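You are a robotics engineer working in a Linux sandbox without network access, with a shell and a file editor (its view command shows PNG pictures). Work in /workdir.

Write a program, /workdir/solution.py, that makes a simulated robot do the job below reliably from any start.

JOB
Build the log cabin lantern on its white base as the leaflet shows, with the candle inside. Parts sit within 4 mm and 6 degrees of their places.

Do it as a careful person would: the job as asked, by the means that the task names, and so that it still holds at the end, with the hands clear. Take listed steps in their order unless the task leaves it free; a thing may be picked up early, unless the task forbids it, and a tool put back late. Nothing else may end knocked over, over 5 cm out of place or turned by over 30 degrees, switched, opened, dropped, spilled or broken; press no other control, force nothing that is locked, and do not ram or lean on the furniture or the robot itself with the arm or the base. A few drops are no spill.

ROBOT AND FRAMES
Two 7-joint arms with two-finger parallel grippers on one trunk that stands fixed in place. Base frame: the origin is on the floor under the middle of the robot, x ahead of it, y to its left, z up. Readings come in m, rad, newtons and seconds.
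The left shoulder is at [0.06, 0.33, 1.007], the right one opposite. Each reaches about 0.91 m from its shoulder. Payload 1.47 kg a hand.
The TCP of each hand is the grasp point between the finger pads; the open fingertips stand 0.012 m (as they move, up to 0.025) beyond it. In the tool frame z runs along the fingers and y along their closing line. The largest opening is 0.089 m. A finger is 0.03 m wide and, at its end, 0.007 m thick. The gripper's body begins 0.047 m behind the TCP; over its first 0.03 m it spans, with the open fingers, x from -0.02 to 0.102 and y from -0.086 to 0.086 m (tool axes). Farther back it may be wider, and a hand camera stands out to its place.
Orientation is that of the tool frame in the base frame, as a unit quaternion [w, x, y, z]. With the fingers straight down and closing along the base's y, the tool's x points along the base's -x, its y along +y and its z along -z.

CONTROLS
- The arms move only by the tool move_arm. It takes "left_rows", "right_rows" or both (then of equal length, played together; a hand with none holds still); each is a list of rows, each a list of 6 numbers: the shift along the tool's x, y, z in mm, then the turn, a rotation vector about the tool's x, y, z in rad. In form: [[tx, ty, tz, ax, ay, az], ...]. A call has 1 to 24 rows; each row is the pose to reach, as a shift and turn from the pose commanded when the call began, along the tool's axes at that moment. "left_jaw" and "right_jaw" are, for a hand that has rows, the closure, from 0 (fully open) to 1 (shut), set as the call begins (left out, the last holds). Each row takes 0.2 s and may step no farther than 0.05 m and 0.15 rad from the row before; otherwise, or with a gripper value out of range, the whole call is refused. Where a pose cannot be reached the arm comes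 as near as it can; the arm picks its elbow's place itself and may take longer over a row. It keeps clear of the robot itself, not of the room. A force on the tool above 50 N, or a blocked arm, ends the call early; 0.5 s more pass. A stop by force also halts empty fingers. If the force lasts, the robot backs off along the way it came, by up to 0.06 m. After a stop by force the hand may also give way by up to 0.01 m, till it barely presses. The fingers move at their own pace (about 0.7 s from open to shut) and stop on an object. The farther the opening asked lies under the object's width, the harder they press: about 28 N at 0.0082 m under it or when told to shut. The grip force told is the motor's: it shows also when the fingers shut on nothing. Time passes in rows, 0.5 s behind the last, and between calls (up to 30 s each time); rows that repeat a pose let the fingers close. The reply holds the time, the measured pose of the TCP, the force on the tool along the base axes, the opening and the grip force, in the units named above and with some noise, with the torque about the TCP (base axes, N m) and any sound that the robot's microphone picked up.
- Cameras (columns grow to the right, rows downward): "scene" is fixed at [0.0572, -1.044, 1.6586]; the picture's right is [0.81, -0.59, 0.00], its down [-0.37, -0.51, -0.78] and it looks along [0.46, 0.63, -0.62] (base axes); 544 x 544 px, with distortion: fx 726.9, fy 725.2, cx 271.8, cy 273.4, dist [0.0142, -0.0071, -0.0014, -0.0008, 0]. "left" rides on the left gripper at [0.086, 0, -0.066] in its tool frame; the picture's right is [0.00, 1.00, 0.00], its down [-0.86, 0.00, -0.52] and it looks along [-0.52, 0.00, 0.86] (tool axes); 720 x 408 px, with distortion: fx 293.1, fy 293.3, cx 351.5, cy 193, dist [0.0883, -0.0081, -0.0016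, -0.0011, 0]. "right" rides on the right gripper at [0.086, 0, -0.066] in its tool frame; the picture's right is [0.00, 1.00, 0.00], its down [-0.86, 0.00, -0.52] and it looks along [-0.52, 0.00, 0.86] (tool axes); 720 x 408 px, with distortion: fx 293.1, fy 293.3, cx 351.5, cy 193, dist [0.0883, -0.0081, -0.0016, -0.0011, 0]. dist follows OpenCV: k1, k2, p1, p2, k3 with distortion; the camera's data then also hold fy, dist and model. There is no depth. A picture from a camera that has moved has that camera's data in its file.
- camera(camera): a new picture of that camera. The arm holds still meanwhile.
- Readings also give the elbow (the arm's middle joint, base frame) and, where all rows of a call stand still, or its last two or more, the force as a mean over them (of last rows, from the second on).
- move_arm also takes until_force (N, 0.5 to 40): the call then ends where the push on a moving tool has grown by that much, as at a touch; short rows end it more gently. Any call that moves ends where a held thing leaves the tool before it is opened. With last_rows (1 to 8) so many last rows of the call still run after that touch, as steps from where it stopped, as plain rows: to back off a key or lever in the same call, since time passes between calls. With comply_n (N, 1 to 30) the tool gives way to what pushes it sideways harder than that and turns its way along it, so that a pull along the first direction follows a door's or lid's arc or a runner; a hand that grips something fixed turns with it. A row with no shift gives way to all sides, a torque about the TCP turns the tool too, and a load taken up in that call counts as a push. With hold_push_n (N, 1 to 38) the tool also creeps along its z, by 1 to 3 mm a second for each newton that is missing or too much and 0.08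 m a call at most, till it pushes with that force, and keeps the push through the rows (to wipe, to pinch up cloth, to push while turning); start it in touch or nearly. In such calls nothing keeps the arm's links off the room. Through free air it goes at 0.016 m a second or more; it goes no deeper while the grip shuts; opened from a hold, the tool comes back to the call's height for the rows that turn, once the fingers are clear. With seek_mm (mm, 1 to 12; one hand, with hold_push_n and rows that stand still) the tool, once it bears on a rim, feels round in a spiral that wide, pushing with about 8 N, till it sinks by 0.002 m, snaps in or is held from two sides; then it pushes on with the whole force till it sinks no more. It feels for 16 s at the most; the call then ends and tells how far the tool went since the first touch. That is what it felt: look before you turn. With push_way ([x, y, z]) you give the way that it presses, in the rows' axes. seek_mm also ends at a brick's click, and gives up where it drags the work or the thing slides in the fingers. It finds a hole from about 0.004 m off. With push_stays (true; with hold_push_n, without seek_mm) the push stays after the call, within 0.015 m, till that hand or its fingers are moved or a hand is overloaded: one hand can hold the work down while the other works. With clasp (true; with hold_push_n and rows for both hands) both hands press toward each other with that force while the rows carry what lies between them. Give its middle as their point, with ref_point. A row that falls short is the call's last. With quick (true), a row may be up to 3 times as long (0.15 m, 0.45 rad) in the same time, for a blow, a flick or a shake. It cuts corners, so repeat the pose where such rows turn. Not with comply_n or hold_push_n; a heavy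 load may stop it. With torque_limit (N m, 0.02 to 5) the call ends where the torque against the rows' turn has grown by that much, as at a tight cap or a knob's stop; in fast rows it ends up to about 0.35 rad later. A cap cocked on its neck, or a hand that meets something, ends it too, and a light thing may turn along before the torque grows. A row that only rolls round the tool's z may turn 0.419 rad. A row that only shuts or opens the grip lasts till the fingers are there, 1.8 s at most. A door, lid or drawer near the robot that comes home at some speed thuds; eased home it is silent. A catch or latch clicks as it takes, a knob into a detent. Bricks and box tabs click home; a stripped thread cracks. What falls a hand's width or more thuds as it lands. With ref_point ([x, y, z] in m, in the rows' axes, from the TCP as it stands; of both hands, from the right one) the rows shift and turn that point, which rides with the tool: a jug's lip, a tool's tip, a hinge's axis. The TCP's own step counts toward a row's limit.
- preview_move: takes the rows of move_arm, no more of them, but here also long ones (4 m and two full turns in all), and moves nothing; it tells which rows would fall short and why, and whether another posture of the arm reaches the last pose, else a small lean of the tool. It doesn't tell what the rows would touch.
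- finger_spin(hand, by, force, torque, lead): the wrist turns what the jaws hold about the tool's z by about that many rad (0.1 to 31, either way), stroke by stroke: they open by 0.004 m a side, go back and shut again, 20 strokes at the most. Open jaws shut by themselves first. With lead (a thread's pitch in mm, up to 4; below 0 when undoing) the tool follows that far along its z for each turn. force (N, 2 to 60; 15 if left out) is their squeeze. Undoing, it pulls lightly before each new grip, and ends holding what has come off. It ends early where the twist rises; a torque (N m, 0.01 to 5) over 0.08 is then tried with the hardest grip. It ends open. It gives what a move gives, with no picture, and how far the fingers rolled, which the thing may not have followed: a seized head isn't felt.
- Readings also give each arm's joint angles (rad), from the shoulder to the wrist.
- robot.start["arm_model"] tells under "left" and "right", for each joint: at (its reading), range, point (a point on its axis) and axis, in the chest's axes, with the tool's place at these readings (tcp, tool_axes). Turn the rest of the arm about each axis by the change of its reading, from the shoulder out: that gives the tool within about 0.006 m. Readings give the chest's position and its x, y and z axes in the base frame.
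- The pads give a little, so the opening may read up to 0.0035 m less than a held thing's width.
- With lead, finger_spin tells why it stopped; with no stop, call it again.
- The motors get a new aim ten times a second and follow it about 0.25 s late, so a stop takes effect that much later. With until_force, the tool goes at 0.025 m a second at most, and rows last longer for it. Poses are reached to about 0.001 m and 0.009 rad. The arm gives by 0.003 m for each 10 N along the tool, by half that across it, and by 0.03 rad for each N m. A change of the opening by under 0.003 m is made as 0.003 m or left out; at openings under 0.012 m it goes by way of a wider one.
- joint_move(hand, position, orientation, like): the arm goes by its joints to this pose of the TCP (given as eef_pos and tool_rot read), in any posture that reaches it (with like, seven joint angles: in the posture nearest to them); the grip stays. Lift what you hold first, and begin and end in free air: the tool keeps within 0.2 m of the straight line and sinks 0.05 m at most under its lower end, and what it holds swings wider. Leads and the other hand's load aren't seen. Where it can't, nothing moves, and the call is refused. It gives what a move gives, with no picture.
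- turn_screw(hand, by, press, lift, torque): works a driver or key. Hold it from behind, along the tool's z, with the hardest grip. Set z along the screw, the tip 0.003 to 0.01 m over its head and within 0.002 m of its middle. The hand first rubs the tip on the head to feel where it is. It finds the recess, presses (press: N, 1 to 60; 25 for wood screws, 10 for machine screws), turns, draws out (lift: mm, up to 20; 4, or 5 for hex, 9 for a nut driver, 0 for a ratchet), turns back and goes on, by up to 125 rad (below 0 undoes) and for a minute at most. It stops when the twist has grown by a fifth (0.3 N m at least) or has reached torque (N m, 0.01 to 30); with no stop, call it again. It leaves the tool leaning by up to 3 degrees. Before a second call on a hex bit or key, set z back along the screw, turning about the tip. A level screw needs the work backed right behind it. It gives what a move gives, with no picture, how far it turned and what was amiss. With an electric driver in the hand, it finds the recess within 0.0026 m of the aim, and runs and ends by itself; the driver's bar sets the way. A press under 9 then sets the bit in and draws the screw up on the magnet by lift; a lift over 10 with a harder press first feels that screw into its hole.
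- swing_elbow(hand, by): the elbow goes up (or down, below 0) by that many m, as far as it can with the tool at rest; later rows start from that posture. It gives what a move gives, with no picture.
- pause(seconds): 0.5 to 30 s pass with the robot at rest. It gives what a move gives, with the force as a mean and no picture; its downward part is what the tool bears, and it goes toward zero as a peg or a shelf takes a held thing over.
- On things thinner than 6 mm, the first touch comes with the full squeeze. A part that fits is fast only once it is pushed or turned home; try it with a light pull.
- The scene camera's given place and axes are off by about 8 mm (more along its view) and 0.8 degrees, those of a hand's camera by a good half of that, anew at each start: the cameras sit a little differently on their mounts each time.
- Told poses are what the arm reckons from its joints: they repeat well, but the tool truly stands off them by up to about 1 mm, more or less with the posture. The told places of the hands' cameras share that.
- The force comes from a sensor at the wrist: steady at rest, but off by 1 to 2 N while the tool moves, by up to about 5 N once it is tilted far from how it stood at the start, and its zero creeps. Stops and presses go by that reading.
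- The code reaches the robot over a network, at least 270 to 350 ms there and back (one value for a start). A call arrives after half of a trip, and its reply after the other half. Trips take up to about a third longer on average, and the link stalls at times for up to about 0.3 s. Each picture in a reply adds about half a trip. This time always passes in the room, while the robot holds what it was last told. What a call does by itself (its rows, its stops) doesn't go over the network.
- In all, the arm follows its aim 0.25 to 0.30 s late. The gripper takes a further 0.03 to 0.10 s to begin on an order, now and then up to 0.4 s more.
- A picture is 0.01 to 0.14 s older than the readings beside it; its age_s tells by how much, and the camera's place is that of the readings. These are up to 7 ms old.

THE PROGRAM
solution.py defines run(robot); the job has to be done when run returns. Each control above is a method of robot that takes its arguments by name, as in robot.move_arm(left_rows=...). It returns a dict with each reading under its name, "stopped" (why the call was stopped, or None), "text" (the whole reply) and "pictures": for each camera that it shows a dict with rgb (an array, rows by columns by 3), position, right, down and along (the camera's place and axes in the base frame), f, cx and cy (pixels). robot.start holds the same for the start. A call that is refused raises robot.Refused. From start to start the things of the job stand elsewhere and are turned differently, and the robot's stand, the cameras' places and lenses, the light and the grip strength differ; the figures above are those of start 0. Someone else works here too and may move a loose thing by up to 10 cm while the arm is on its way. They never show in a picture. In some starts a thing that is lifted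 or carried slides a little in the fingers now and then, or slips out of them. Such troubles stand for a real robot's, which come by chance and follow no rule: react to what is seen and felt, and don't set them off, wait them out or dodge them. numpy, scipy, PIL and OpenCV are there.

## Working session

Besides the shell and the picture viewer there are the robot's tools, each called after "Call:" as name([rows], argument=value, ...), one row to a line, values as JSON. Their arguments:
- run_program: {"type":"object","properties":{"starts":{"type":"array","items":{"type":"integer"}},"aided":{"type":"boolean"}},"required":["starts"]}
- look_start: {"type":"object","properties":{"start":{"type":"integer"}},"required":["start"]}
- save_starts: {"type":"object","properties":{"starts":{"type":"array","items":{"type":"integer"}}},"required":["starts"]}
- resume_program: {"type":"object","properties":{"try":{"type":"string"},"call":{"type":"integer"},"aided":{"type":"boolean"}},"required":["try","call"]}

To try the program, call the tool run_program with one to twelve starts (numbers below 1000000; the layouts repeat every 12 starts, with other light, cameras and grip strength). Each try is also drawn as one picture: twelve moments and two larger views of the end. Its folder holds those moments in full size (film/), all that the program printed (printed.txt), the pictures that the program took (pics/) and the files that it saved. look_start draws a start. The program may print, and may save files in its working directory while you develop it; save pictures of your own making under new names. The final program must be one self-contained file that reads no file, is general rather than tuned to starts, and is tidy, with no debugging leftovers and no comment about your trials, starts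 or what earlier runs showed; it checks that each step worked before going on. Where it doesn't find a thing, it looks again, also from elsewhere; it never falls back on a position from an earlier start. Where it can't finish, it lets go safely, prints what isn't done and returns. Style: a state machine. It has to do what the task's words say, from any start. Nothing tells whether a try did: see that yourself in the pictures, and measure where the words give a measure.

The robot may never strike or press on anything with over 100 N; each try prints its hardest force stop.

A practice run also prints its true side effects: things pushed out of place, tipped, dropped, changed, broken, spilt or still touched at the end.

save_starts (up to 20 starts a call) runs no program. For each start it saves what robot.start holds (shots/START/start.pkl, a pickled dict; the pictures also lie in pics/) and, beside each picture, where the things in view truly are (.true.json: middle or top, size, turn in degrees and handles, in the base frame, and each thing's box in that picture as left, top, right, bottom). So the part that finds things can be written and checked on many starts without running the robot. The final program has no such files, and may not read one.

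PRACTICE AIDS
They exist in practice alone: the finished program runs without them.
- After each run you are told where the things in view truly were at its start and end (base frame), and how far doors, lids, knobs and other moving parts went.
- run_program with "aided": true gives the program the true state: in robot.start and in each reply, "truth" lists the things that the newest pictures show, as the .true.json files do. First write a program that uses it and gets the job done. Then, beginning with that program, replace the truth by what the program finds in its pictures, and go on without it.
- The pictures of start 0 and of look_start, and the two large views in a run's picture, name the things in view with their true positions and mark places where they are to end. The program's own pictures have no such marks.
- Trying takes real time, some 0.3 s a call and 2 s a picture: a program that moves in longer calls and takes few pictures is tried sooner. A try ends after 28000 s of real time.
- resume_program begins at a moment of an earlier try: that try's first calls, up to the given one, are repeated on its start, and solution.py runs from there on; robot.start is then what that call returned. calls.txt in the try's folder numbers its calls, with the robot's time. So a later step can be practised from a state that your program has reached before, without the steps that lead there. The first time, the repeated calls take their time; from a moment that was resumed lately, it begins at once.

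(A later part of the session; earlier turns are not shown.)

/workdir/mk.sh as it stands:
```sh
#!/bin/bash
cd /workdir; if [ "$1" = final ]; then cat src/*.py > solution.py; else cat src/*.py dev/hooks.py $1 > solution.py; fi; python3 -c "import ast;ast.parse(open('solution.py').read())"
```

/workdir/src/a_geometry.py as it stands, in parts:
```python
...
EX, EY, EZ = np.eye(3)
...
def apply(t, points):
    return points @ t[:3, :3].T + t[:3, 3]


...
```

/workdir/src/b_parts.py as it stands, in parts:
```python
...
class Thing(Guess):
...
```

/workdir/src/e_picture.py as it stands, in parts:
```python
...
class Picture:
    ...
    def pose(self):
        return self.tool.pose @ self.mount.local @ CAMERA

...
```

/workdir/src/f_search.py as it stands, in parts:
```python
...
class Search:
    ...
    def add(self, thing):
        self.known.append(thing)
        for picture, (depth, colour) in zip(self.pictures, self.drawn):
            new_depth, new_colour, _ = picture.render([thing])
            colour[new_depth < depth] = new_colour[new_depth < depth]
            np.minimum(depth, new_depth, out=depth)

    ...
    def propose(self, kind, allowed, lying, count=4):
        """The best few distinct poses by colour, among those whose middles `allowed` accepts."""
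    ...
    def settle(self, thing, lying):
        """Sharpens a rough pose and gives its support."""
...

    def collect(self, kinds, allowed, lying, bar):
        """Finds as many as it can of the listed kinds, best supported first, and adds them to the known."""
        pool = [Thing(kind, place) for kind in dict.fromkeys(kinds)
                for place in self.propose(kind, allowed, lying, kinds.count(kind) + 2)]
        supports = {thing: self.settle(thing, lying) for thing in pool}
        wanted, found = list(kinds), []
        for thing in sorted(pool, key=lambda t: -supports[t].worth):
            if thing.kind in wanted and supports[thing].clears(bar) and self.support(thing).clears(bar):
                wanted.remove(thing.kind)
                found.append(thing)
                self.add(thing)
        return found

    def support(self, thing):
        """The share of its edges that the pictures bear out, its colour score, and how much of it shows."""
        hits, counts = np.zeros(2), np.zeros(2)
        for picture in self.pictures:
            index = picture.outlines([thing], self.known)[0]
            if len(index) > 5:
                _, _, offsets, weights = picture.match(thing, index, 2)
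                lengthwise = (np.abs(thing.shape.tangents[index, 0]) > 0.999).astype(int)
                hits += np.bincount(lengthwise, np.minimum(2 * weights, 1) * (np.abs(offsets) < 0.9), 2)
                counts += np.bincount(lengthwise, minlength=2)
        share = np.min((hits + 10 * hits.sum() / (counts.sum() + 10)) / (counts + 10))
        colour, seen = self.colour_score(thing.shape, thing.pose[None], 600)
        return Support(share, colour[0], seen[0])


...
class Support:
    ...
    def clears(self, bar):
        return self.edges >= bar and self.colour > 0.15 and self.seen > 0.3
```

```bash
cd /workdir && cat src/i_job.py dev/hooks.py
```

```text
# --------------------------------------------------------------------------------------
# The job: a state machine. Each state does its step, checks it and gives the next state
# --------------------------------------------------------------------------------------

HOVER = 17  # how high over its seat a part is lined up
FLAT = spread((1.5, 1.5, 0.15), (0.1, 0.1, 1.5))
FREE = spread(1.0, (3, 1, 1))
SEATED = spread((0.5, 0.5, 0.2), (0.4, 0.15, 0.3))
SLIDE = spread((3, 0.2, 3), (0.7, 5, 0.5))


class Stuck(Exception):
    """The job cannot go on."""


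def misfit(part, place):
    """How far (mm, degrees) a part is from a place, whichever way round it lies."""
    twin = nearest_twin(part.kind, place, part.pose)
    return np.linalg.norm(part.middle - apply(twin, part.shape.middle)), apart(twin, part.pose)[1]


class Job:
    def __init__(self, robot):
        self.robot = robot
        self.arms = [Arm(robot, "left"), Arm(robot, "right")]
        self.steps = leaflet_steps()
        self.seats = [seat for step in self.steps for seat in step]
        self.base, self.mat, self.leaflet = None, None, None
        self.loose, self.lost = [], []
        self.seat, self.plan, self.held, self.final = None, None, None, False
        self.tries = dict.fromkeys(self.seats, 0)

    def run(self):
        state = self.survey
        try:
            while state:
                state = state()
        except (Stuck, self.robot.Refused) as trouble:
            print("Stopped:", trouble)
            self.let_go()
        missing = [seat.kind for seat in self.seats if seat.part is None]
        print("Not in place: " + ", ".join(missing) if missing else "The lantern is built.")

    # What is known ---------------------------------------------------------------------

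    @property
    def seated(self):
        return [seat.part for seat in self.seats if seat.part]

    @property
    def things(self):
        return [thing for thing in (self.base, self.leaflet, *self.seated, *self.loose) if thing]

    def besides(self, part):
        return [thing for thing in self.things if thing is not part]

    def other(self, arm):
        return self.arms[arm is self.arms[0]]

    def place_of(self, seat):
        """The seat's pose, shifted and turned as the parts that bear it are."""
        place, points, shifts = self.base.pose @ seat.local, [], []
        for under in (under for under in seat.on if under.part):
            meant = nearest_twin(under.kind, self.base.pose @ under.local, under.part.pose)
            points.append(apply(inverse(place), under.part.middle) * EX)
            moved = apply(under.part.pose @ inverse(meant), apply(place, points[-1]))
            shifts.append(apply(inverse(place), moved) - points[-1])
        if not points:
            return place
        share = 0.5 if seat.kind.endswith("log") else 1.0
        yaw = (shifts[0][1] - shifts[-1][1]) / (points[0][0] - points[-1][0]) if len(points) > 1 else 0
        return place @ from_twist(share * np.r_[np.mean(shifts, axis=0)[:2], 0, 0, 0, yaw])

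    def on_mat(self, points):
        result = within(points, self.mat)
        if self.leaflet:
            footprint = apply(self.leaflet.pose, np.array([(12, -215, 0), (400, -215, 0), (400, 215, 0), (12, 215, 0)]))
            result &= ~within(points, footprint[:, :2])
        return result

    def lose(self, part):
        part.ride(None)
        for seat in self.seats:
            seat.part = None if seat.part is part else seat.part
        self.loose = [thing for thing in self.loose if thing is not part]
        self.lost.append(part)
        self.held = None if self.held is part else self.held

    # Moving and looking ------------------------------------------------------------------

    def travel(self, arm, joints):
        """Takes the arm to a posture by a free way. Gives whether it got there."""
        load = self.held if self.held and self.held.carrier is arm.grip else None
        route = Router(Room(self.besides(load)), arm, load).route(arm.joints, joints)
        if route is None:
            return False
        for stop in route:
            if arm.swing(stop):
                return False
        return apart(arm.tool.pose, arm.chain.place(joints)[0])[0] < 12

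    def park(self, arm):
        if apart(arm.tool.pose, arm.park)[0] > 20:
            for _ in range(3):
                if self.travel(arm, arm.chain.posture(arm.park, arm.joints, 0.1)[0]):
                    return
                arm.go(shifted(arm.tool.pose, (-10, 0, 40)), 4, until_force=10)
            raise Stuck(f"the {arm.name} arm cannot get out of the way")

    def look_from(self, arm, views):
        """Pictures from those of the views (eye, target, yaw) that the arm can get to."""
        self.park(self.other(arm))
        pictures = []
        for view in views:
            joints = arm.chain.posture(arm.view(*view), arm.joints, 0.1)[0]
            if joints is not None and self.travel(arm, joints):
                pictures.append(arm.look(self.other(arm)))
                pictures[-1].read_colours(self.things)
        return pictures

    def look_all_over(self, arm, shift=0):
        side, y = arm.side, 35 * (arm.side - 1) + shift
        return self.look_from(arm, [((520, 300 * side + y, 1060), (570, 300 * side + y, TABLE), 0),
                                    ((700, 430 * side + y, 1020), (720, 300 * side + y, TABLE), -70 * side),
                                    ((660, 390 * side + y, 1060), (750, 380 * side + y, TABLE), 0),
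                                    ((640, 130 * side + y, 1020), (730, 80 * side + y, TABLE), -20 * side)])

    def look_round(self, point):
        """Pictures of a point from two sides."""
        arm = self.arms[int(point[1] < -30)]
        eye = np.array([np.clip(point[0] - 70, 480, 690), point[1], 1050])
        return self.look_from(arm, [(eye + (0, 40 * arm.side, 0), point, 0),
                                    (eye + (40, 130 * arm.side, -10), point, -60 * arm.side)])

    def sharpen(self, pictures, reaches=(5, 3, 2, 1.5)):
        """Fits the hands' poses and all known things to the pictures."""
        free = {picture.tool: spread(1.0, 0.12) for picture in pictures}
        free[self.base] = spread((1, 1, 0.1), (0.03, 0.03, 0.3))
        free.update({part: SEATED for part in self.seated})
        for part in self.loose:
            free[part] = FLAT if part.pose[2, 2] > 0.9995 and part.pose[2, 3] < TABLE + 1 else FREE
        if self.held:
            free.update({self.held: spread(0.2, (1, 0.1, 0.1)), self.held.carrier: SLIDE})
        fit(pictures, self.besides(self.leaflet), free, reaches, self.things)

    def check_neighbours(self, pictures):
        """Counts as lost the loose parts that should show in the pictures and do not."""
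        things = self.things
        odds, areas = sum(picture.agreement(things) for picture in pictures)
        for thing, total, area in zip(things, odds, areas):
            if thing in self.loose and thing is not self.held and area > 120 and total < -0.1 * area:
                self.lose(thing)

    def observe(self, arm, part, sizes, pivot=None):
        """Takes a picture and fits everything to it. Gives the support of one part, which may
        be off by about these sizes of twist about the pivot."""
        picture = arm.look(self.other(arm))
        picture.read_colours(self.things)
        self.sharpen([picture])
        search = Search([picture], self.besides(part))
        support, place = search.support(part), part.pose
        for scale in (1, 2.5):
            if support.edges > 0.6:
                break
            trial = Thing(part.kind, place)
            search.align(trial, scale * sizes, pivot)
            fit([picture], [trial], {trial: spread(0.5, 0.7)}, (3, 2, 1.5), search.known)
            if search.support(trial).worth > support.worth + 0.04:
                part.put(trial.pose)
                self.sharpen([picture], (3, 2, 1.5))
                support = search.support(part)
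        self.check_neighbours([picture])
        return support

    def observe_held(self):
        arm, part = self.plan.arm, self.held
        return self.observe(arm, part, spread((3, 0.1, 3), (1, 4, 0.3)), inverse(part.local))

    # States -----------------------------------------------------------------------------

    def survey(self):
        """Finds the cameras' true places, the mat, the base, the leaflet and the parts."""
        pictures = []
        for shift in (0, 50, -50):
            for arm in self.arms:
                new = self.look_all_over(arm, shift)
                if new and not shift:
                    find_mount(new[len(new) // 2])
                pictures += new
            self.mat = find_mat(pictures)
            self.base = None if self.mat is None else find_base(pictures, self.mat)
            if self.base:
                break
        else:
            raise Stuck("the base was not found")
        mounts = {arm.mount: spread((0.1, 0.1, 0.5), 0.5) for arm in self.arms}
        fit(pictures, [self.base], {**mounts, self.base: spread((8, 8, 0.3), (0.05, 0.05, 3))}, (6, 5, 4, 3, 2))
        self.leaflet = find_leaflet(pictures, self.mat, [self.base])
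        self.lost = [Thing(seat.kind, self.base.pose) for seat in self.seats]
        for _ in range(4):
            self.gather(pictures, "upright", 0.55)
            free = {arm.mount: spread((0.3, 0.3, 0.5), 0.5) for arm in self.arms}
            free.update({picture.tool: spread(0.7, 0.08) for picture in pictures})
            free.update({thing: FLAT for thing in self.besides(self.leaflet)})
            fit(pictures, self.besides(self.leaflet), free, (4, 3, 2, 1.5), self.things)
            if not self.lost:
                break
        return self.choose

    def gather(self, pictures, lying, bar):
        """Finds lost parts in the pictures."""
        for found in Search(pictures, self.things).collect([part.kind for part in self.lost], self.on_mat, lying, bar):
            kin = [part for part in self.lost if part.kind == found.kind]
            self.lost.remove(min(kin, key=lambda part: np.linalg.norm(part.middle - found.middle)))
            self.loose.append(found)

    def search(self):
        """Looks for the lost parts: round where they last were, then all over the table."""
        tours = [lambda: self.look_round(self.lost[0].middle)]
        tours += [lambda shift=shift: [p for arm in self.arms for p in self.look_all_over(arm, shift)]
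                  for shift in (40, -40)]
        for tour in tours:
            pictures = tour()
            self.check_neighbours(pictures)
            self.sharpen(pictures)
            for lying in ("upright", "fallen", "upright", "fallen", "piled", "piled"):
                self.gather(pictures, lying, 0.52)
                if not self.lost:
                    return self.choose
        raise Stuck("not found: " + ", ".join(part.kind for part in self.lost))

    def choose(self):
        """Picks the next seat in the leaflet's order, a part for it and a way to get it there."""
        if self.lost:
            return self.search
        empty = next(filter(None, ([seat for seat in step if not seat.part] for step in self.steps)), None)
        if not empty:
            return self.finish
        self.seat = max(empty, key=lambda seat: round(self.place_of(seat)[0, 3] / 30))
        self.tries[self.seat] += 1
        if self.tries[self.seat] > 10:
            raise Stuck(f"the {self.seat.kind} does not get to its seat")
        place = self.place_of(self.seat)
        planners = [Planner(self.arms, part, self.besides(part), self.mat)
                    for part in self.loose if part.kind == self.seat.kind]
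        plans = [planner.direct(planner.part.pose, place) for planner in planners]
        self.final = any(plans)
        if not self.final:
            spare = [self.place_of(seat) for seat in empty if seat is not self.seat and seat.kind == "board"]
            plans = [planner.staged(place, spare) for planner in planners]
        if not any(plans):
            raise Stuck(f"no way was found to bring a {self.seat.kind} to its seat")
        self.plan = min(filter(None, plans), key=lambda plan: plan.cost)
        return self.approach

    def approach(self):
        """Brings the hand near the part, and sees whether that still lies where it was."""
        plan, arm, part = self.plan, self.plan.arm, self.plan.part
        self.park(self.other(arm))
        if not self.travel(arm, plan.pick.empty_joints):
            self.park(arm)
            return self.choose
        planned = plan.pick.tool @ inverse(plan.hold)
        support = self.observe(arm, part, spread((3, 3, 0), (0, 0, 2)))
        if support.seen > 0.2 and not support.clears(0.35) and part in self.loose:
            self.lose(part)
        distance, angle = apart(planned, part.pose)
        return self.choose if self.lost or distance > 4 or angle > 4 else self.grasp

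    def grasp(self):
        plan, arm, part = self.plan, self.plan.arm, self.plan.part
        tool = part.pose @ plan.hold
        above = tool @ inverse(plan.pick.tool) @ plan.pick.empty
        wait = 2 + int(abs(arm.opening - plan.width - PLAY) / 20)
        arm.follow([above] * wait + line_of(above, tool, 3.5), plan.width + PLAY, until_force=8)
        if apart(arm.tool.pose, tool)[0] < 3:
            arm.set_opening(0)
            if abs(arm.opening + 0.4 - plan.width) < 2.5:
                arm.grip.local = pose((0, 0, fingertip(plan.width) - 8))
                part.put(arm.tool.pose @ inverse(plan.hold))
                part.ride(arm.grip)
                self.held = part
                return self.carry
            arm.set_opening(plan.width + PLAY)
        arm.go(above, 10)
        self.lose(part)
        return self.search

    def holding(self):
        return self.plan.arm.opening > 0.5 * self.plan.width

    def carry(self):
        plan, arm = self.plan, self.plan.arm
        arm.go(shifted(arm.tool.pose, LIFT * EZ), 8)
        arrived = self.holding() and self.travel(arm, plan.drop.loaded_joints)
        if not self.holding():
            return self.dropped
        return self.line_up if arrived else self.put_back

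    def dropped(self):
        self.lose(self.held)
        return self.search

    def goal(self):
        """The tool's pose at which the held part, as it lies in the fingers, is at its goal."""
        place = self.place_of(self.seat) if self.final else self.plan.goal
        in_hand = inverse(self.plan.arm.tool.pose) @ self.held.pose
        return nearest_twin(self.held.kind, place, self.held.pose) @ inverse(in_hand)

    def line_up(self):
        """Sees how the part lies in the fingers, and brings it right over its goal."""
        arm = self.plan.arm
        for _ in range(5):
            self.observe_held()
            over = shifted(self.goal(), HOVER * EZ)
            distance, angle = apart(arm.tool.pose, over)
            if distance < 1.8 and angle < 0.8:
                return self.lower
            above = shifted(over, max(arm.tool.pose[2, 3] - over[2, 3], 0) * EZ)
            arm.follow(line_of(arm.tool.pose, above, 8) + line_of(above, over, 4), until_force=8)
            if not self.holding():
                return self.dropped
        return self.put_back

    def lower(self):
        """Lowers the part till it bears, trying a little to the sides where it catches."""
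        arm, height = self.plan.arm, HOVER
        for x, y, yaw in ((0, 0, 0), (0, 0.8, 0), (0, -0.8, 0), (0, 0, 0.6), (0, 0, -0.6), (1.2, 0, 0), (-1.2, 0, 0)):
            in_hand = inverse(arm.tool.pose) @ self.held.pose
            tool = self.goal() @ in_hand @ pose((x, y, 0)) @ turn(EZ, yaw) @ inverse(in_hand)
            top = shifted(tool, height * EZ)
            if height != HOVER:
                arm.follow([shifted(arm.tool.pose, 3 * EZ), top])
            arm.follow([top] + line_of(top, shifted(tool, -2.5 * EZ), 1.5), until_force=5)
            if not self.holding():
                return self.dropped
            height = arm.tool.pose[2, 3] - tool[2, 3]
            if height < 1.5:
                return self.release
            height += 3.5
        arm.go(shifted(self.goal(), LIFT * EZ), 6)
        self.tries[self.seat] += 1
        return self.line_up if self.tries[self.seat] < 5 else self.put_back

    def put_back(self):
        """Takes the held part back to where it came from."""
        plan, arm = self.plan, self.plan.arm
        if not self.travel(arm, plan.pick.loaded_joints):
            if not self.holding():
                return self.dropped
            raise Stuck(f"the {self.held.kind} cannot be taken back")
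        plan.goal, plan.drop, self.final = plan.pick.tool @ inverse(plan.hold), plan.pick, False
        self.observe_held()
        arm.go(shifted(self.goal(), -3 * EZ), 2, until_force=5)
        return self.release

    def release(self):
        """Lets go, backs off, and sees whether the part lies as it should."""
        plan, arm, part = self.plan, self.plan.arm, self.held
        place = nearest_twin(part.kind, self.place_of(self.seat) if self.final else plan.goal, part.pose)
        arm.set_opening(plan.width + PLAY)
        self.held = None
        part.ride(None)
        part.put(place)
        arm.go(shifted(arm.tool.pose, plan.drop.empty[:3, 3] - plan.drop.tool[:3, 3]), 8)
        if self.final:
            self.loose.remove(part)
            self.seat.part = part
            part.ride(self.base)
        support = self.observe(arm, part, spread(2, 2))
        distance, angle = misfit(part, place)
        if part not in self.lost and (distance > 3 or angle > 4 or (support.seen > 0.2 and support.edges < 0.3)):
            self.lose(part)
        return self.choose

    def finish(self):
        for arm in self.arms:
            self.park(arm)

    def let_go(self):
        """Sets down what is held, and takes the hands away."""
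        try:
            if self.held:
                arm = self.plan.arm
                arm.go(shifted(arm.tool.pose, (TABLE - self.held.middle[2]) * EZ), 3, until_force=5)
                arm.set_opening(self.plan.width + PLAY)
                self.held.ride(None)
                self.held = None
                arm.go(shifted(arm.tool.pose, LIFT * EZ), 8)
            self.finish()
        except (Stuck, self.robot.Refused) as trouble:
            print("The hands could not be parked:", trouble)


def run(robot):
    Job(robot).run()


# ---- development hooks ----
import pickle as _pk, time as _tm, traceback as _tb
np.set_printoptions(precision=1, suppress=True, linewidth=200, legacy='1.25')
_LOG = open('log.txt', 'w'); _STATE = {'t': 0, 'n': 0}; _SNAP = []
def _log(*a): print('%4d %3d' % (_STATE['t'], _STATE['n']), *a, file=_LOG, flush=True)
def _tw(t): return to_twist(t) * [1, 1, 1, 57.3, 57.3, 57.3]
class _Robot:
    def __init__(s, r): s.r = r; s.start = r.start; s.Refused = r.Refused
    def __getattr__(s, name):
        def call(**kw):
            try: rep = getattr(s.r, name)(**kw)
            except s.r.Refused as e: _log('   REFUSED', name, str(e)[:200]); raise
            _STATE['n'] += 1; _STATE['t'] = rep.get('t', _STATE['t'])
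            if name != 'camera':
                h = kw.get('hand') or ('left' if 'left_rows' in kw else 'right')
                odd = [l for l in rep['text'].split('\n') if any(w in l for w in ('reach', 'sound', 'Sound', 'short', 'thud', 'heard'))]
                _log('   ', name[:4], h[0], len(kw.get(h + '_rows', [])), 1000 * np.array(rep[h + '_eef_pos']), 'F', np.array(rep[h + '_force']), 'w%.1f' % (1000 * rep[h + '_grip_width']), (rep['stopped'] or '')[:90], *[o[:150] for o in odd])
            return rep
        return call
def _wrap_state(name):
    f = getattr(Job, name)
    def g(self):
        t0 = _tm.process_time(); _log(name.upper()); nxt = f(self)
        if name == 'choose' and nxt is not None and nxt.__name__ == 'approach':
            p = self.plan
            _log('  plan', p.part.kind, p.part.pose[:3, 3], 'final' if self.final else 'STAGE', p.goal[:3, 3], p.arm.name, 'z', np.round(10 * p.pick.tool[:3, 2]), np.round(10 * p.drop.tool[:3, 2]), 'w', p.width, 'at', p.hold[:3, 3], 'cost %.1f cpu %.1f' % (p.cost, _tm.process_time() - t0))
        if name == 'survey': _log('  survey', len(self.loose), [t.kind for t in self.lost], self.leaflet and self.leaflet.pose[:2, 3], [_tw(a.mount.local) for a in self.arms], 'cpu %.1f' % (_tm.process_time() - t0))
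        if name == 'release' and self.seat.part: _log('  seated', self.seat.kind, _tw(inverse(nearest_twin(self.seat.kind, self.seat.local, self.seat.part.local)) @ self.seat.part.local))
        if name == 'choose': _pk.dump(_state(self), open('state_%03d.pkl' % _STATE['n'], 'wb'))
        return nxt
    g.__name__ = name; setattr(Job, name, g)
def _state(j):
    return dict(base=j.base.pose, leaflet=j.leaflet and j.leaflet.pose, mat=j.mat, loose=[(t.kind, t.pose) for t in j.loose], lost=[(t.kind, t.pose) for t in j.lost],
                seats=[s.part and s.part.local for s in j.seats], mounts=[a.mount.local for a in j.arms], joints=[a.joints for a in j.arms], tools=[a.tool.pose for a in j.arms], openings=[a.opening for a in j.arms])
for _n in [n for n in 'survey search choose approach grasp carry dropped line_up lower put_back release finish inspect'.split() if hasattr(Job, n)]: _wrap_state(_n)
_look = Arm.look
def _look2(self, other):
    p = _look(self, other); p.n = _STATE['n']; p.hand = self.name; p.opening = self.opening; return p
Arm.look = _look2
_sharpen = Job.sharpen
def _snap(self, pictures):
    for p in pictures: _SNAP.append(dict(n=p.n, hand=p.hand, told=p.tool.carrier.pose, tool=p.tool.local, mount=p.mount.local, opening=p.opening, things=[(t.kind, t.pose) for t in self.things], held=self.held and self.things.index(self.held)))
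    _pk.dump(_SNAP, open('snaps.pkl', 'wb'))
_observe = Job.observe
def _observe2(self, arm, part, *a, **k):
    before = inverse(arm.tool.pose) @ part.pose if part is self.held else part.pose; lost = list(self.lost); pics = []
    look = arm.look; arm.look = lambda o: (pics.append(look(o)), pics[-1])[1]
    s = _observe(self, arm, part, *a, **k); del arm.look
    after = inverse(arm.tool.pose) @ part.pose if part is self.held else part.pose
    _log('  see', part.kind, 'e%.2f c%.2f s%.2f' % (s.edges, s.colour, s.seen), 'moved', _tw(inverse(before) @ after), 'slack', arm.tool.pose[:3, 3] - arm.tool.carrier.pose[:3, 3], *['LOST ' + t.kind for t in self.lost if t not in lost])
    _snap(self, pics); return s
Job.observe = _observe2
_gather = Job.gather
def _gather2(self, pictures, lying, bar):
    n = len(self.loose); _gather(self, pictures, lying, bar)
    _log('  gather', lying, [(t.kind, t.pose[:3, 3], round(t.pose[2, 2], 2)) for t in self.loose[n:]] if len(self.loose) - n < 4 else len(self.loose) - n); _snap(self, pictures)
Job.gather = _gather2
_route = Router.route
def _route2(self, a, b):
    t0 = _tm.process_time(); r = _route(self, a, b)
    if r is None or _tm.process_time() - t0 > 2: _log('  route', r and len(r), 'gaps %.1f %.1f cpu %.1f' % (self.gap(a), self.gap(b), _tm.process_time() - t0), a, b)
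    return r
Router.route = _route2
def run(robot):
    job = Job(_Robot(robot))
    try: job.run()
    except Exception: _log(_tb.format_exc()); print(_tb.format_exc()[-600:])
```

```bash
cd /workdir && cat w/dev.py w/show.py w/t15.py w/t14.py; cat runs/011_start0/log.txt | head -60; ls runs
```

```text
import json,glob,os,pickle,time,re,sys
for f in sorted(glob.glob('/workdir/src/*.py')): exec(compile(open(f).read(),f,'exec'))
np.set_printoptions(precision=2,suppress=True,linewidth=170,legacy='1.25')
def load(f,mounts,opening=88.8):
    f=f.replace('.png','')
    d=json.load(open(f+'.json')); d['rgb']=cv2.imread(f+'.png')[:,:,::-1].copy()
    t=Guess(carrier=Guess(told_tool(d)),nominal=np.eye(4))
    p=Picture(d,t,mounts['left' if 'left' in f else 'right'],[(t,hand_solids(round(opening))[:6])]); p.name=f; p.rgb=d['rgb']
    return p
def draw(p,things,f=1,crop=None,gamma=0.8):
    im=cv2.resize((255*(p.rgb[:,:,::-1]/255.)**gamma).astype(np.uint8),None,fx=f,fy=f,interpolation=cv2.INTER_CUBIC)
    if things:
      for t,i in zip(things,p.outlines(things)):
        for u in p.pixels(apply(t.pose,t.shape.points[i]))[0]:
            x,y=np.round((u+.5)*f-.5).astype(int); im[y:y+1+(f>1.5),x:x+1+(f>1.5)]=(255,255,0)
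    if crop: im=im[int(crop[2]*f):int(crop[3]*f),int(crop[0]*f):int(crop[1]*f)]
    return im
def sheet(ims,out='/workdir/w/a.png',w=1440):
    rows=[[]]
    for im in ims:
        if rows[-1] and sum(r.shape[1] for r in rows[-1])+im.shape[1]>w: rows.append([])
        rows[-1].append(im)
    R=[]
    for row in rows:
        o=np.zeros((max(r.shape[0] for r in row),w,3),np.uint8); x=0
        for r in row: o[:r.shape[0],x:x+r.shape[1]]=r[:,:w]; x+=r.shape[1]
        R.append(o)
    cv2.imwrite(out,np.vstack(R))
NAMES={'cabin base':'base','battery candle':'candle','long dark log':'dark log','long pale log':'pale log','short log':'short log','gable':'gable','ridge beam':'ridge','roof board':'board'}
def P(x,y,yaw,z=740): return pose((x,y,z))@turn(EZ,yaw)
def truth(k):
    out=[]
    for f in sorted(glob.glob('/workdir/shots/%d/pics/*.true.json'%(k%12))):
        for t in json.load(open(f))['things']:
            if t['name'] not in NAMES: continue
            c=1000*np.array(t['centre'])
            if not any(np.hypot(*(o.pose[:2,3]-c[:2]))<3 for o in out): out.append(Thing(NAMES[t['name']],P(c[0],c[1],t['yaw'])))
    return out
def survey_pics(k):
    M={h:Guess(nominal=np.eye(4)) for h in('left','right')}
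    return [load(f,M) for f in sorted(glob.glob('/workdir/runs/010_start%d/pics/*.png'%k)) if 'scene' not in f],M
def tw(t): return (to_twist(t)*[1,1,1,57.3,57.3,57.3]).round(1)
exec(open('/workdir/w/dev.py').read())
def snaps(d): return pickle.load(open(d+'/snaps.pkl','rb'))
def pic_files(d):
    return [f for f in sorted(glob.glob(d+'/pics/*.png'),key=lambda f:int(os.path.basename(f).split('_')[0])) if not os.path.basename(f).startswith('000')]
def restore(d,s,cache={}):
    if d not in cache: cache[d]=[(f,told_tool(json.load(open(f[:-4]+'.json')))) for f in pic_files(d)]
    f=[f for f,t in cache[d] if np.abs(t-s['told']).max()<1e-6 and s['hand'] in f][0]
    p=load(f,{s['hand']:Guess(s['mount'])},s['opening']); p.tool.local=s['tool']
    return p,[Thing(a,b) for a,b in s['things']]
if __name__=='__main__':
    d=glob.glob('/workdir/runs/'+sys.argv[1]+'*')[0]; S={s['n']:s for s in snaps(d)}; ims=[]
    ns=[int(a) for a in sys.argv[2:] if a[0]!='-']
    for n in ns:
        p,T=restore(d,S[n]); im=draw(p,[] if '-r' in sys.argv else T,2 if '-2' in sys.argv else 1); cv2.putText(im,str(n),(5,22),0,.7,(0,255,255),2); ims.append(im)
    sheet(ims)
exec(open('/workdir/w/show.py').read().split("if __name__")[0])
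d='runs/011_start0'; S={s['n']:s for s in snaps(d)}
V=[]
for n,s in S.items():
    p,T=restore(d,s); p.read_colours([]); V.append(p)
mat=pickle.load(open(d+'/state_020.pkl','rb'))['mat']
se=Search(V,T); c=[Thing('short log',p) for p in se.propose('short log',lambda x:within(x,mat),'upright',3)]
for t in c: print(t.pose[:3,3],heading(t.pose),se.settle(t,'upright'),t.pose[:3,3],heading(t.pose))
t=Thing('short log',P(594,-353,10)); print(se.settle(t,'upright'),t.pose[:3,3],heading(t.pose))
sheet([draw(v,T+[t]) for v in V[4:]])
# offline planning of the whole job on surveyed layouts
exec(open('/workdir/w/dev.py').read())
S=pickle.load(open('w/layouts.pkl','rb'))
class R:
    Refused=KeyError
def job_of(k):
    r=R(); r.start=pickle.load(open('shots/%d/start.pkl'%(k%12),'rb')); j=Job(r)
    bs,j.mat=S[k]; T=[Thing(a,b) for a,b in bs]
    j.base=T[0]; j.leaflet=T[1]; j.loose=T[2:]
    for a in j.arms: a.joints=a.chain.posture(a.park)[0]; a.tool=Guess(a.park)
    return j
if __name__=='__main__':
  for k in map(int,sys.argv[1:]):
    j=job_of(k); print('layout',k%12)
    while True:
        t0=time.process_time()
        try: st=j.choose()
        except Stuck as e: print('STUCK',e); break
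        if st.__name__=='finish': break
        p=j.plan; a=p.arm; t1=time.process_time(); o=j.other(a); o.joints=o.chain.posture(o.park)[0]
        r1=Router(Room(j.things),a).route(a.joints,p.pick.empty_joints)
        a.opening=p.width; a.tool=Guess(p.pick.tool)
        r2=Router(Room(j.besides(p.part)),a,p.part).route(p.pick.loaded_joints,p.drop.loaded_joints)
        print('  %-9s %s %s z'%(p.part.kind,p.part.pose[:2,3].round(),'   ' if j.final else 'STG'),a.name[0],np.round(10*p.pick.tool[:3,2]),np.round(10*p.drop.tool[:3,2]),'w',p.width,p.hold[:3,3].round(),'c%.1f st %.1f %.1f dq%.1f'%(p.cost,p.pick.strain,p.drop.strain,np.abs(p.pick.loaded_joints-p.drop.loaded_joints).max()),r1 and len(r1),r2 and len(r2),'cpu %.1f %.1f'%(t1-t0,time.process_time()-t1),'' if j.final else p.goal[:3,3].round())
        a.joints=p.drop.empty_joints; a.opening=p.width+PLAY
        p.part.put(p.goal)
        if j.final: j.loose.remove(p.part); j.seat.part=p.part; p.part.ride(j.base)
   0   0 SURVEY
   3   1     join r 0 [ 449.5 -450.1  980.6] F [ 0.   0.2 -0.2] w88.8 
   8   2     join l 0 [496.9 299.3 954.4] F [0.3 0.  0.4] w88.8 
  13   4     join l 0 [692.6 420.8 912.1] F [-0.3 -0.2  0.5] w88.8 
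  17   6     join l 0 [648.9 385.7 952.6] F [0.4 0.2 0.5] w88.8 
  19   8     join l 0 [635.1 124.1 912.3] F [-0.2 -0.2  0.3] w88.8 
  23  10     join l 0 [449.7 450.  980.4] F [-0.1  0.  -0.3] w88.8 
  25  11     join r 0 [ 496.6 -369.9  954. ] F [ 1.5 -1.  -1.1] w88.8 
  30  13     join r 0 [ 692.6 -491.1  942.1] F [-0.5  0.  -0.7] w88.8 
  31  14     join r 0 [ 692.9 -491.5  913.6] F [-0.5  0.  -0.5] w88.8 
  33  16     join r 0 [ 691.8 -492.1  942.1] F [-0.5  0.1 -0.8] w88.8 
  37  17     join r 0 [ 649.  -457.1  952.6] F [ 1.5 -1.5 -1.6] w88.8 
  40  19     join r 0 [ 635.3 -197.1  911.5] F [ 1.3 -1.  -1.5] w88.8 
  40  20   gather upright 14
  40  20   gather upright [('pale log', array([534.6, 221.4, 739.9]), 1.0), ('short log', array([ 584.9, -411.6,  740.1]), 1.0), ('board', array([542.3, -84.2, 739.5]), 1.0)]
  40  20   gather upright [('short log', array([ 583. , -290.3,  739.9]), 1.0)]
  40  20   gather upright []
  40  20   survey 18 ['short log'] [875.5  70.5] [array([ 2.4, -5.2, -6.4,  0.4,  0.2,  0.4]), array([ 0. ,  2.9,  1.7,  0.2,  0. , -0.3])] cpu 21.5
  40  20 CHOOSE
  40  20 SEARCH
  40  20 Traceback (most recent call last):
  File "solution.py", line 1889, in run
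    try: job.run()
         ~~~~~~~^^
  File "solution.py", line 1462, in run
    state = state()
  File "solution.py", line 1846, in g
    t0 = _tm.process_time(); _log(name.upper()); nxt = f(self)
                                                       ~^^^^^^
  File "solution.py", line 1648, in search
    pictures = tour()
  File "solution.py", line 1644, in <lambda>
    tours = [lambda: self.look_round(self.lost[0].middle)]
                     ~~~~~~~~~~~~~~~^^^^^^^^^^^^^^^^^^^^^
  File "solution.py", line 1555, in look_round
    arm = self.arms[point[1] < -30]
          ~~~~~~~~~^^^^^^^^^^^^^^^^
TypeError: list indices must be integers or slices, not numpy.bool

002_start0
003_start7
004_start7
005_start7
006_start7
007_start7
008_start7
009_start7
010_start12
010_start13
010_start14
010_start15
010_start16
010_start17
010_start18
010_start19
010_start20
010_start21
010_start22
010_start23
011_start0
```

View /workdir/start0/pics/000_scene.png

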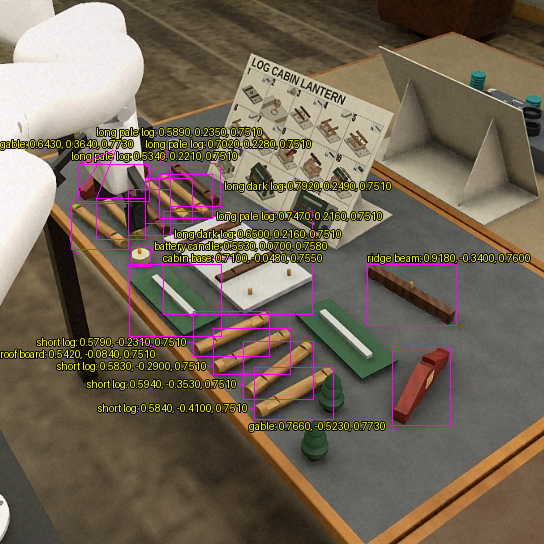

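```bash
cd /workdir && cat w/t10.py; python3 w/show.py 011_start0 3 7 9 12 18 20
```

```text
exec(open('/workdir/w/dev.py').read())
out={}
for k in map(int,sys.argv[1:]):
    t0=time.process_time()
    V,M=survey_pics(k)
    for v in V: v.read_colours([])
    find_mount(V[3]); find_mount(V[6])
    mat=find_mat(V); T=truth(k)
    base=find_base(V,mat)
    free={m:spread((.1,.1,.5),.5) for m in M.values()}; free[base]=spread((8,8,.3),(.05,.05,3))
    fit(V,[base],free,(6,5,4,3,2))
    free.update({v.tool:spread(.7,.08) for v in V}); 
    leaf=find_leaflet(V,mat,[base]); foot=apply(leaf.pose,np.array([(10,-215,0),(400,-215,0),(400,215,0),(10,215,0)]))[:,:2]
    ok=lambda x:within(x,mat)&~within(x,foot)
    se=Search(V,[base,leaf])
    print(k,'t%.1f'%(time.process_time()-t0),end=' ')
    kinds=['board','board','gable','gable','ridge','dark log','dark log']+['pale log']*4+['short log']*4+['tree','tree','candle','chimney']
    for bar in(.55,.55,.55,.5,.5):
        for t in se.collect(kinds,ok,'upright',bar): kinds.remove(t.kind)
        print('left',len(kinds),end=' ')
        B=[t for t in se.known if t is not leaf]
        free.update({b:spread((2,2,.1),(.05,.05,2)) for b in B}); free.update({m:spread((.3,.3,.5),.5) for m in M.values()})
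        fit(V,B,free,(4,3,2,1.5)); se=Search(V,se.known)
        if not kinds: break
    e=[min([np.linalg.norm(o.pose[:3,3]-t.pose[:3,3]) for t in B if o.kind==t.kind]+[999]) for o in T]
    print(kinds,'maxerr %.1f t%.1f'%(max(e),time.process_time()-t0),*[tw(inverse(m.nominal)@m.local) for m in M.values()],np.array([v.tool.pose[2,3]-v.tool.carrier.pose[2,3] for v in V]).round(1))
    out[k]=({h:M[h].local for h in M},[v.tool.local for v in V],[(b.kind,b.pose) for b in se.known],mat)
pickle.dump(out,open('w/sur_%s.pkl'%sys.argv[1],'wb'))
```

View /workdir/w/a.png

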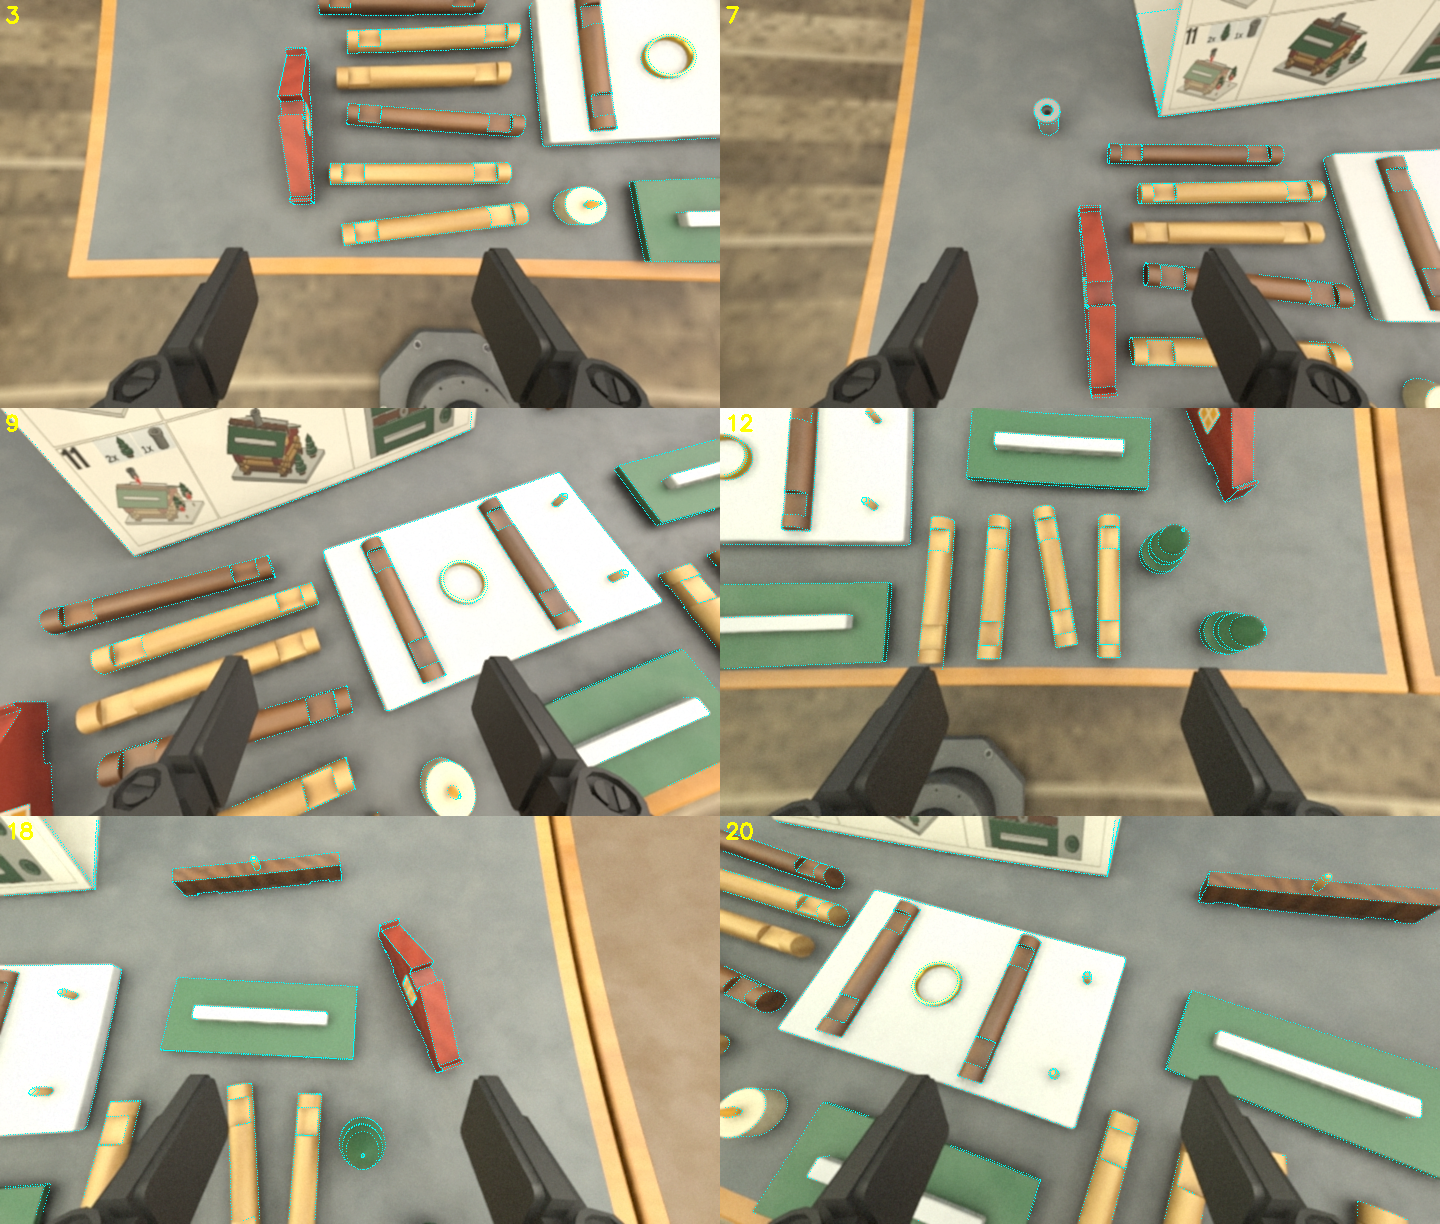

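```bash
cd /workdir && python3 - <<'E'
import re
s=open('src/f_search.py').read()
old=s[s.index('    def collect(self'):s.index('    def support(self')]
new='''    def collect(self, kinds, allowed, lying, bar):
        """Finds as many as it can of the listed kinds, best supported first, and adds them to the known."""
        pool = [Thing(kind, place) for kind in dict.fromkeys(kinds)
                for place in self.propose(kind, allowed, lying, kinds.count(kind) + 2)]
        supports = {thing: self.settle(thing, lying) for thing in pool}
        wanted, found = list(kinds), []
        for thing in sorted(pool, key=lambda t: -supports[t].worth):
            if not (supports[thing].clears(bar - 0.1) and self.support(thing).clears(bar - 0.1)):
                continue
            rivals = {thing: self.support(thing)}
            if LOOK_ALIKES.get(thing.kind) in wanted:
                for x in (-20, 20):
                    rival = Thing(LOOK_ALIKES[thing.kind], thing.pose @ pose(x * EX))
                    rivals[rival] = self.settle(rival, lying)
            if lying == "upright":
                rivals = {t: s for t, s in rivals.items() if allowed(apply(t.pose, 0.9 * t.shape.corners)).all()}
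            best = max(rivals, key=lambda t: rivals[t].worth, default=None)
            if best and best.kind in wanted and rivals[best].clears(bar):
                wanted.remove(best.kind)
                found.append(best)
                self.add(best)
        return found

'''
s=s.replace(old,new)
s=s.replace('''# --------------------------------------------------------------------------------------


def ground_votes''','''# --------------------------------------------------------------------------------------

LOOK_ALIKES = {"pale log": "short log", "short log": "pale log"}


def ground_votes''')
open('src/f_search.py','w').write(s)
E
export OMP_NUM_THREADS=1; (python3 w/t10.py 12 13 14 15 16 17 > w/o1.txt 2>&1 &) ; python3 w/t10.py 18 19 20 21 22 23 > w/o2.txt 2>&1; sleep 5; cut -c1-130 w/o1.txt w/o2.txt
```

```text
18 t3.5 left 2 left 0 [] maxerr 1.2 t18.0 [-0.   0.2  0.2 -0.5 -0.   0.6] [ 0.3  0.3 -1.3  0.5  0.3  0.1] [-0.3  1.2 -0.2 -0.1 -0.
19 t3.0 left 2 left 0 [] maxerr 1.9 t18.0 [ 0.  -0.  -0.3  0.1  0.2 -0. ] [ 0.1  0.1 -1.2  0.3  0.4 -0.5] [ 0.3  0.7  0.  -0.2  0.
20 t3.0 left 7 left 2 left 0 [] maxerr 1.5 t22.6 [-0.   0.1 -0.6  0.4 -0.   0.1] [ 0.2  0.2 -1.2  0.3  0.4 -0.5] [0.1 0.9 0.3 0.1 
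21 t3.1 left 5 left 2 left 1 left 0 [] maxerr 1.2 t20.6 [-0.  -0.1 -0.7 -0.  -0.1  0.2] [ 0.3  0.2 -1.6  0.1  0.6 -0.2] [0.1 1.  0
22 t2.8 left 5 left 0 [] maxerr 1.3 t19.1 [ 0.1  0.  -0.7  0.5 -0.2 -0.2] [ 0.2  0.2 -1.2  0.1 -0.4 -0.1] [0.3 1.1 0.1 0.3 0.2 0.3
23 t3.3 left 3 left 0 [] maxerr 1.2 t18.4 [ 0.  -0.  -0.7 -0.4 -0.1  0. ] [-0.   0.2 -1.1  0.1  0.4 -0. ] [ 0.1  0.7  0.3  0.1  0.
```

```bash
cd /workdir && cut -c1-100 w/o1.txt; ./mk.sh
```

```text
(no output)
```

Call:
run_program(starts=[0])

```text
start 0: the program ran to its end; ended at 773 s after 386 calls; force stops 0; side effects: none; picture: runs/012_start0/film.png
truly, at the start (base frame, m): cabin base middle [0.71, -0.048, 0.755], turned -88.0 degrees; battery candle middle [0.553, 0.07, 0.758], turned -73.0 degrees; long dark log middle [0.65, 0.216, 0.751], turned -95.0 degrees; long dark log middle [0.792, 0.249, 0.751], turned -91.0 degrees; short log middle [0.579, -0.231, 0.751], turned -1.0 degrees; short log middle [0.583, -0.29, 0.751], turned -2.0 degrees; long pale log middle [0.534, 0.221, 0.751], turned -83.0 degrees; long pale log middle [0.702, 0.228, 0.751], turned -89.0 degrees; short log middle [0.594, -0.353, 0.751], turned 10.0 degrees; short log middle [0.584, -0.41, 0.751], turned -1.0 degrees; long pale log middle [0.589, 0.235, 0.751], turned -90.0 degrees; long pale log middle [0.747, 0.216, 0.751], turned -89.0 degrees; gable middle [0.643, 0.364, 0.773], turned 3.0 degrees; gable middle [0.766, -0.523, 0.773], turned 20.0 degrees; ridge beam middle [0.918, -0.34, 0.76], turned -83.0 degrees; roof board middle [0.542, -0.084, 0.751], turned -88.0 degrees
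truly, at the end (base frame, m): cabin base middle [0.71, -0.048, 0.755], turned -88.0 degrees; long dark log middle [0.759, -0.021, 0.767], turned -88.0 degrees; long dark log middle [0.659, -0.025, 0.767], turned -88.0 degrees; long pale log middle [0.76, -0.02, 0.789], turned -88.0 degrees; short log middle [0.713, -0.093, 0.8], turned 3.0 degrees; long pale log middle [0.76, -0.02, 0.81], turned -87.0 degrees; gable middle [0.708, 0.048, 0.844], turned 3.0 degrees; gable middle [0.714, -0.092, 0.844], turned 3.0 degrees; ridge beam middle [0.711, -0.021, 0.881], turned -88.0 degrees; roof board middle [0.662, -0.023, 0.858], turned -87.0 degrees; roof board middle [0.739, -0.357, 0.751], turned -93.0 degrees; chimney middle [0.835, 0.415, 0.758], turned -114.0 degrees; fir tree middle [0.536, -0.522, 0.781], turned -79.0 degrees; fir tree middle [0.617, -0.464, 0.781], turned -78.0 degrees
Stopped: not found: board
Not in place: board, board, tree, tree, chimney
```

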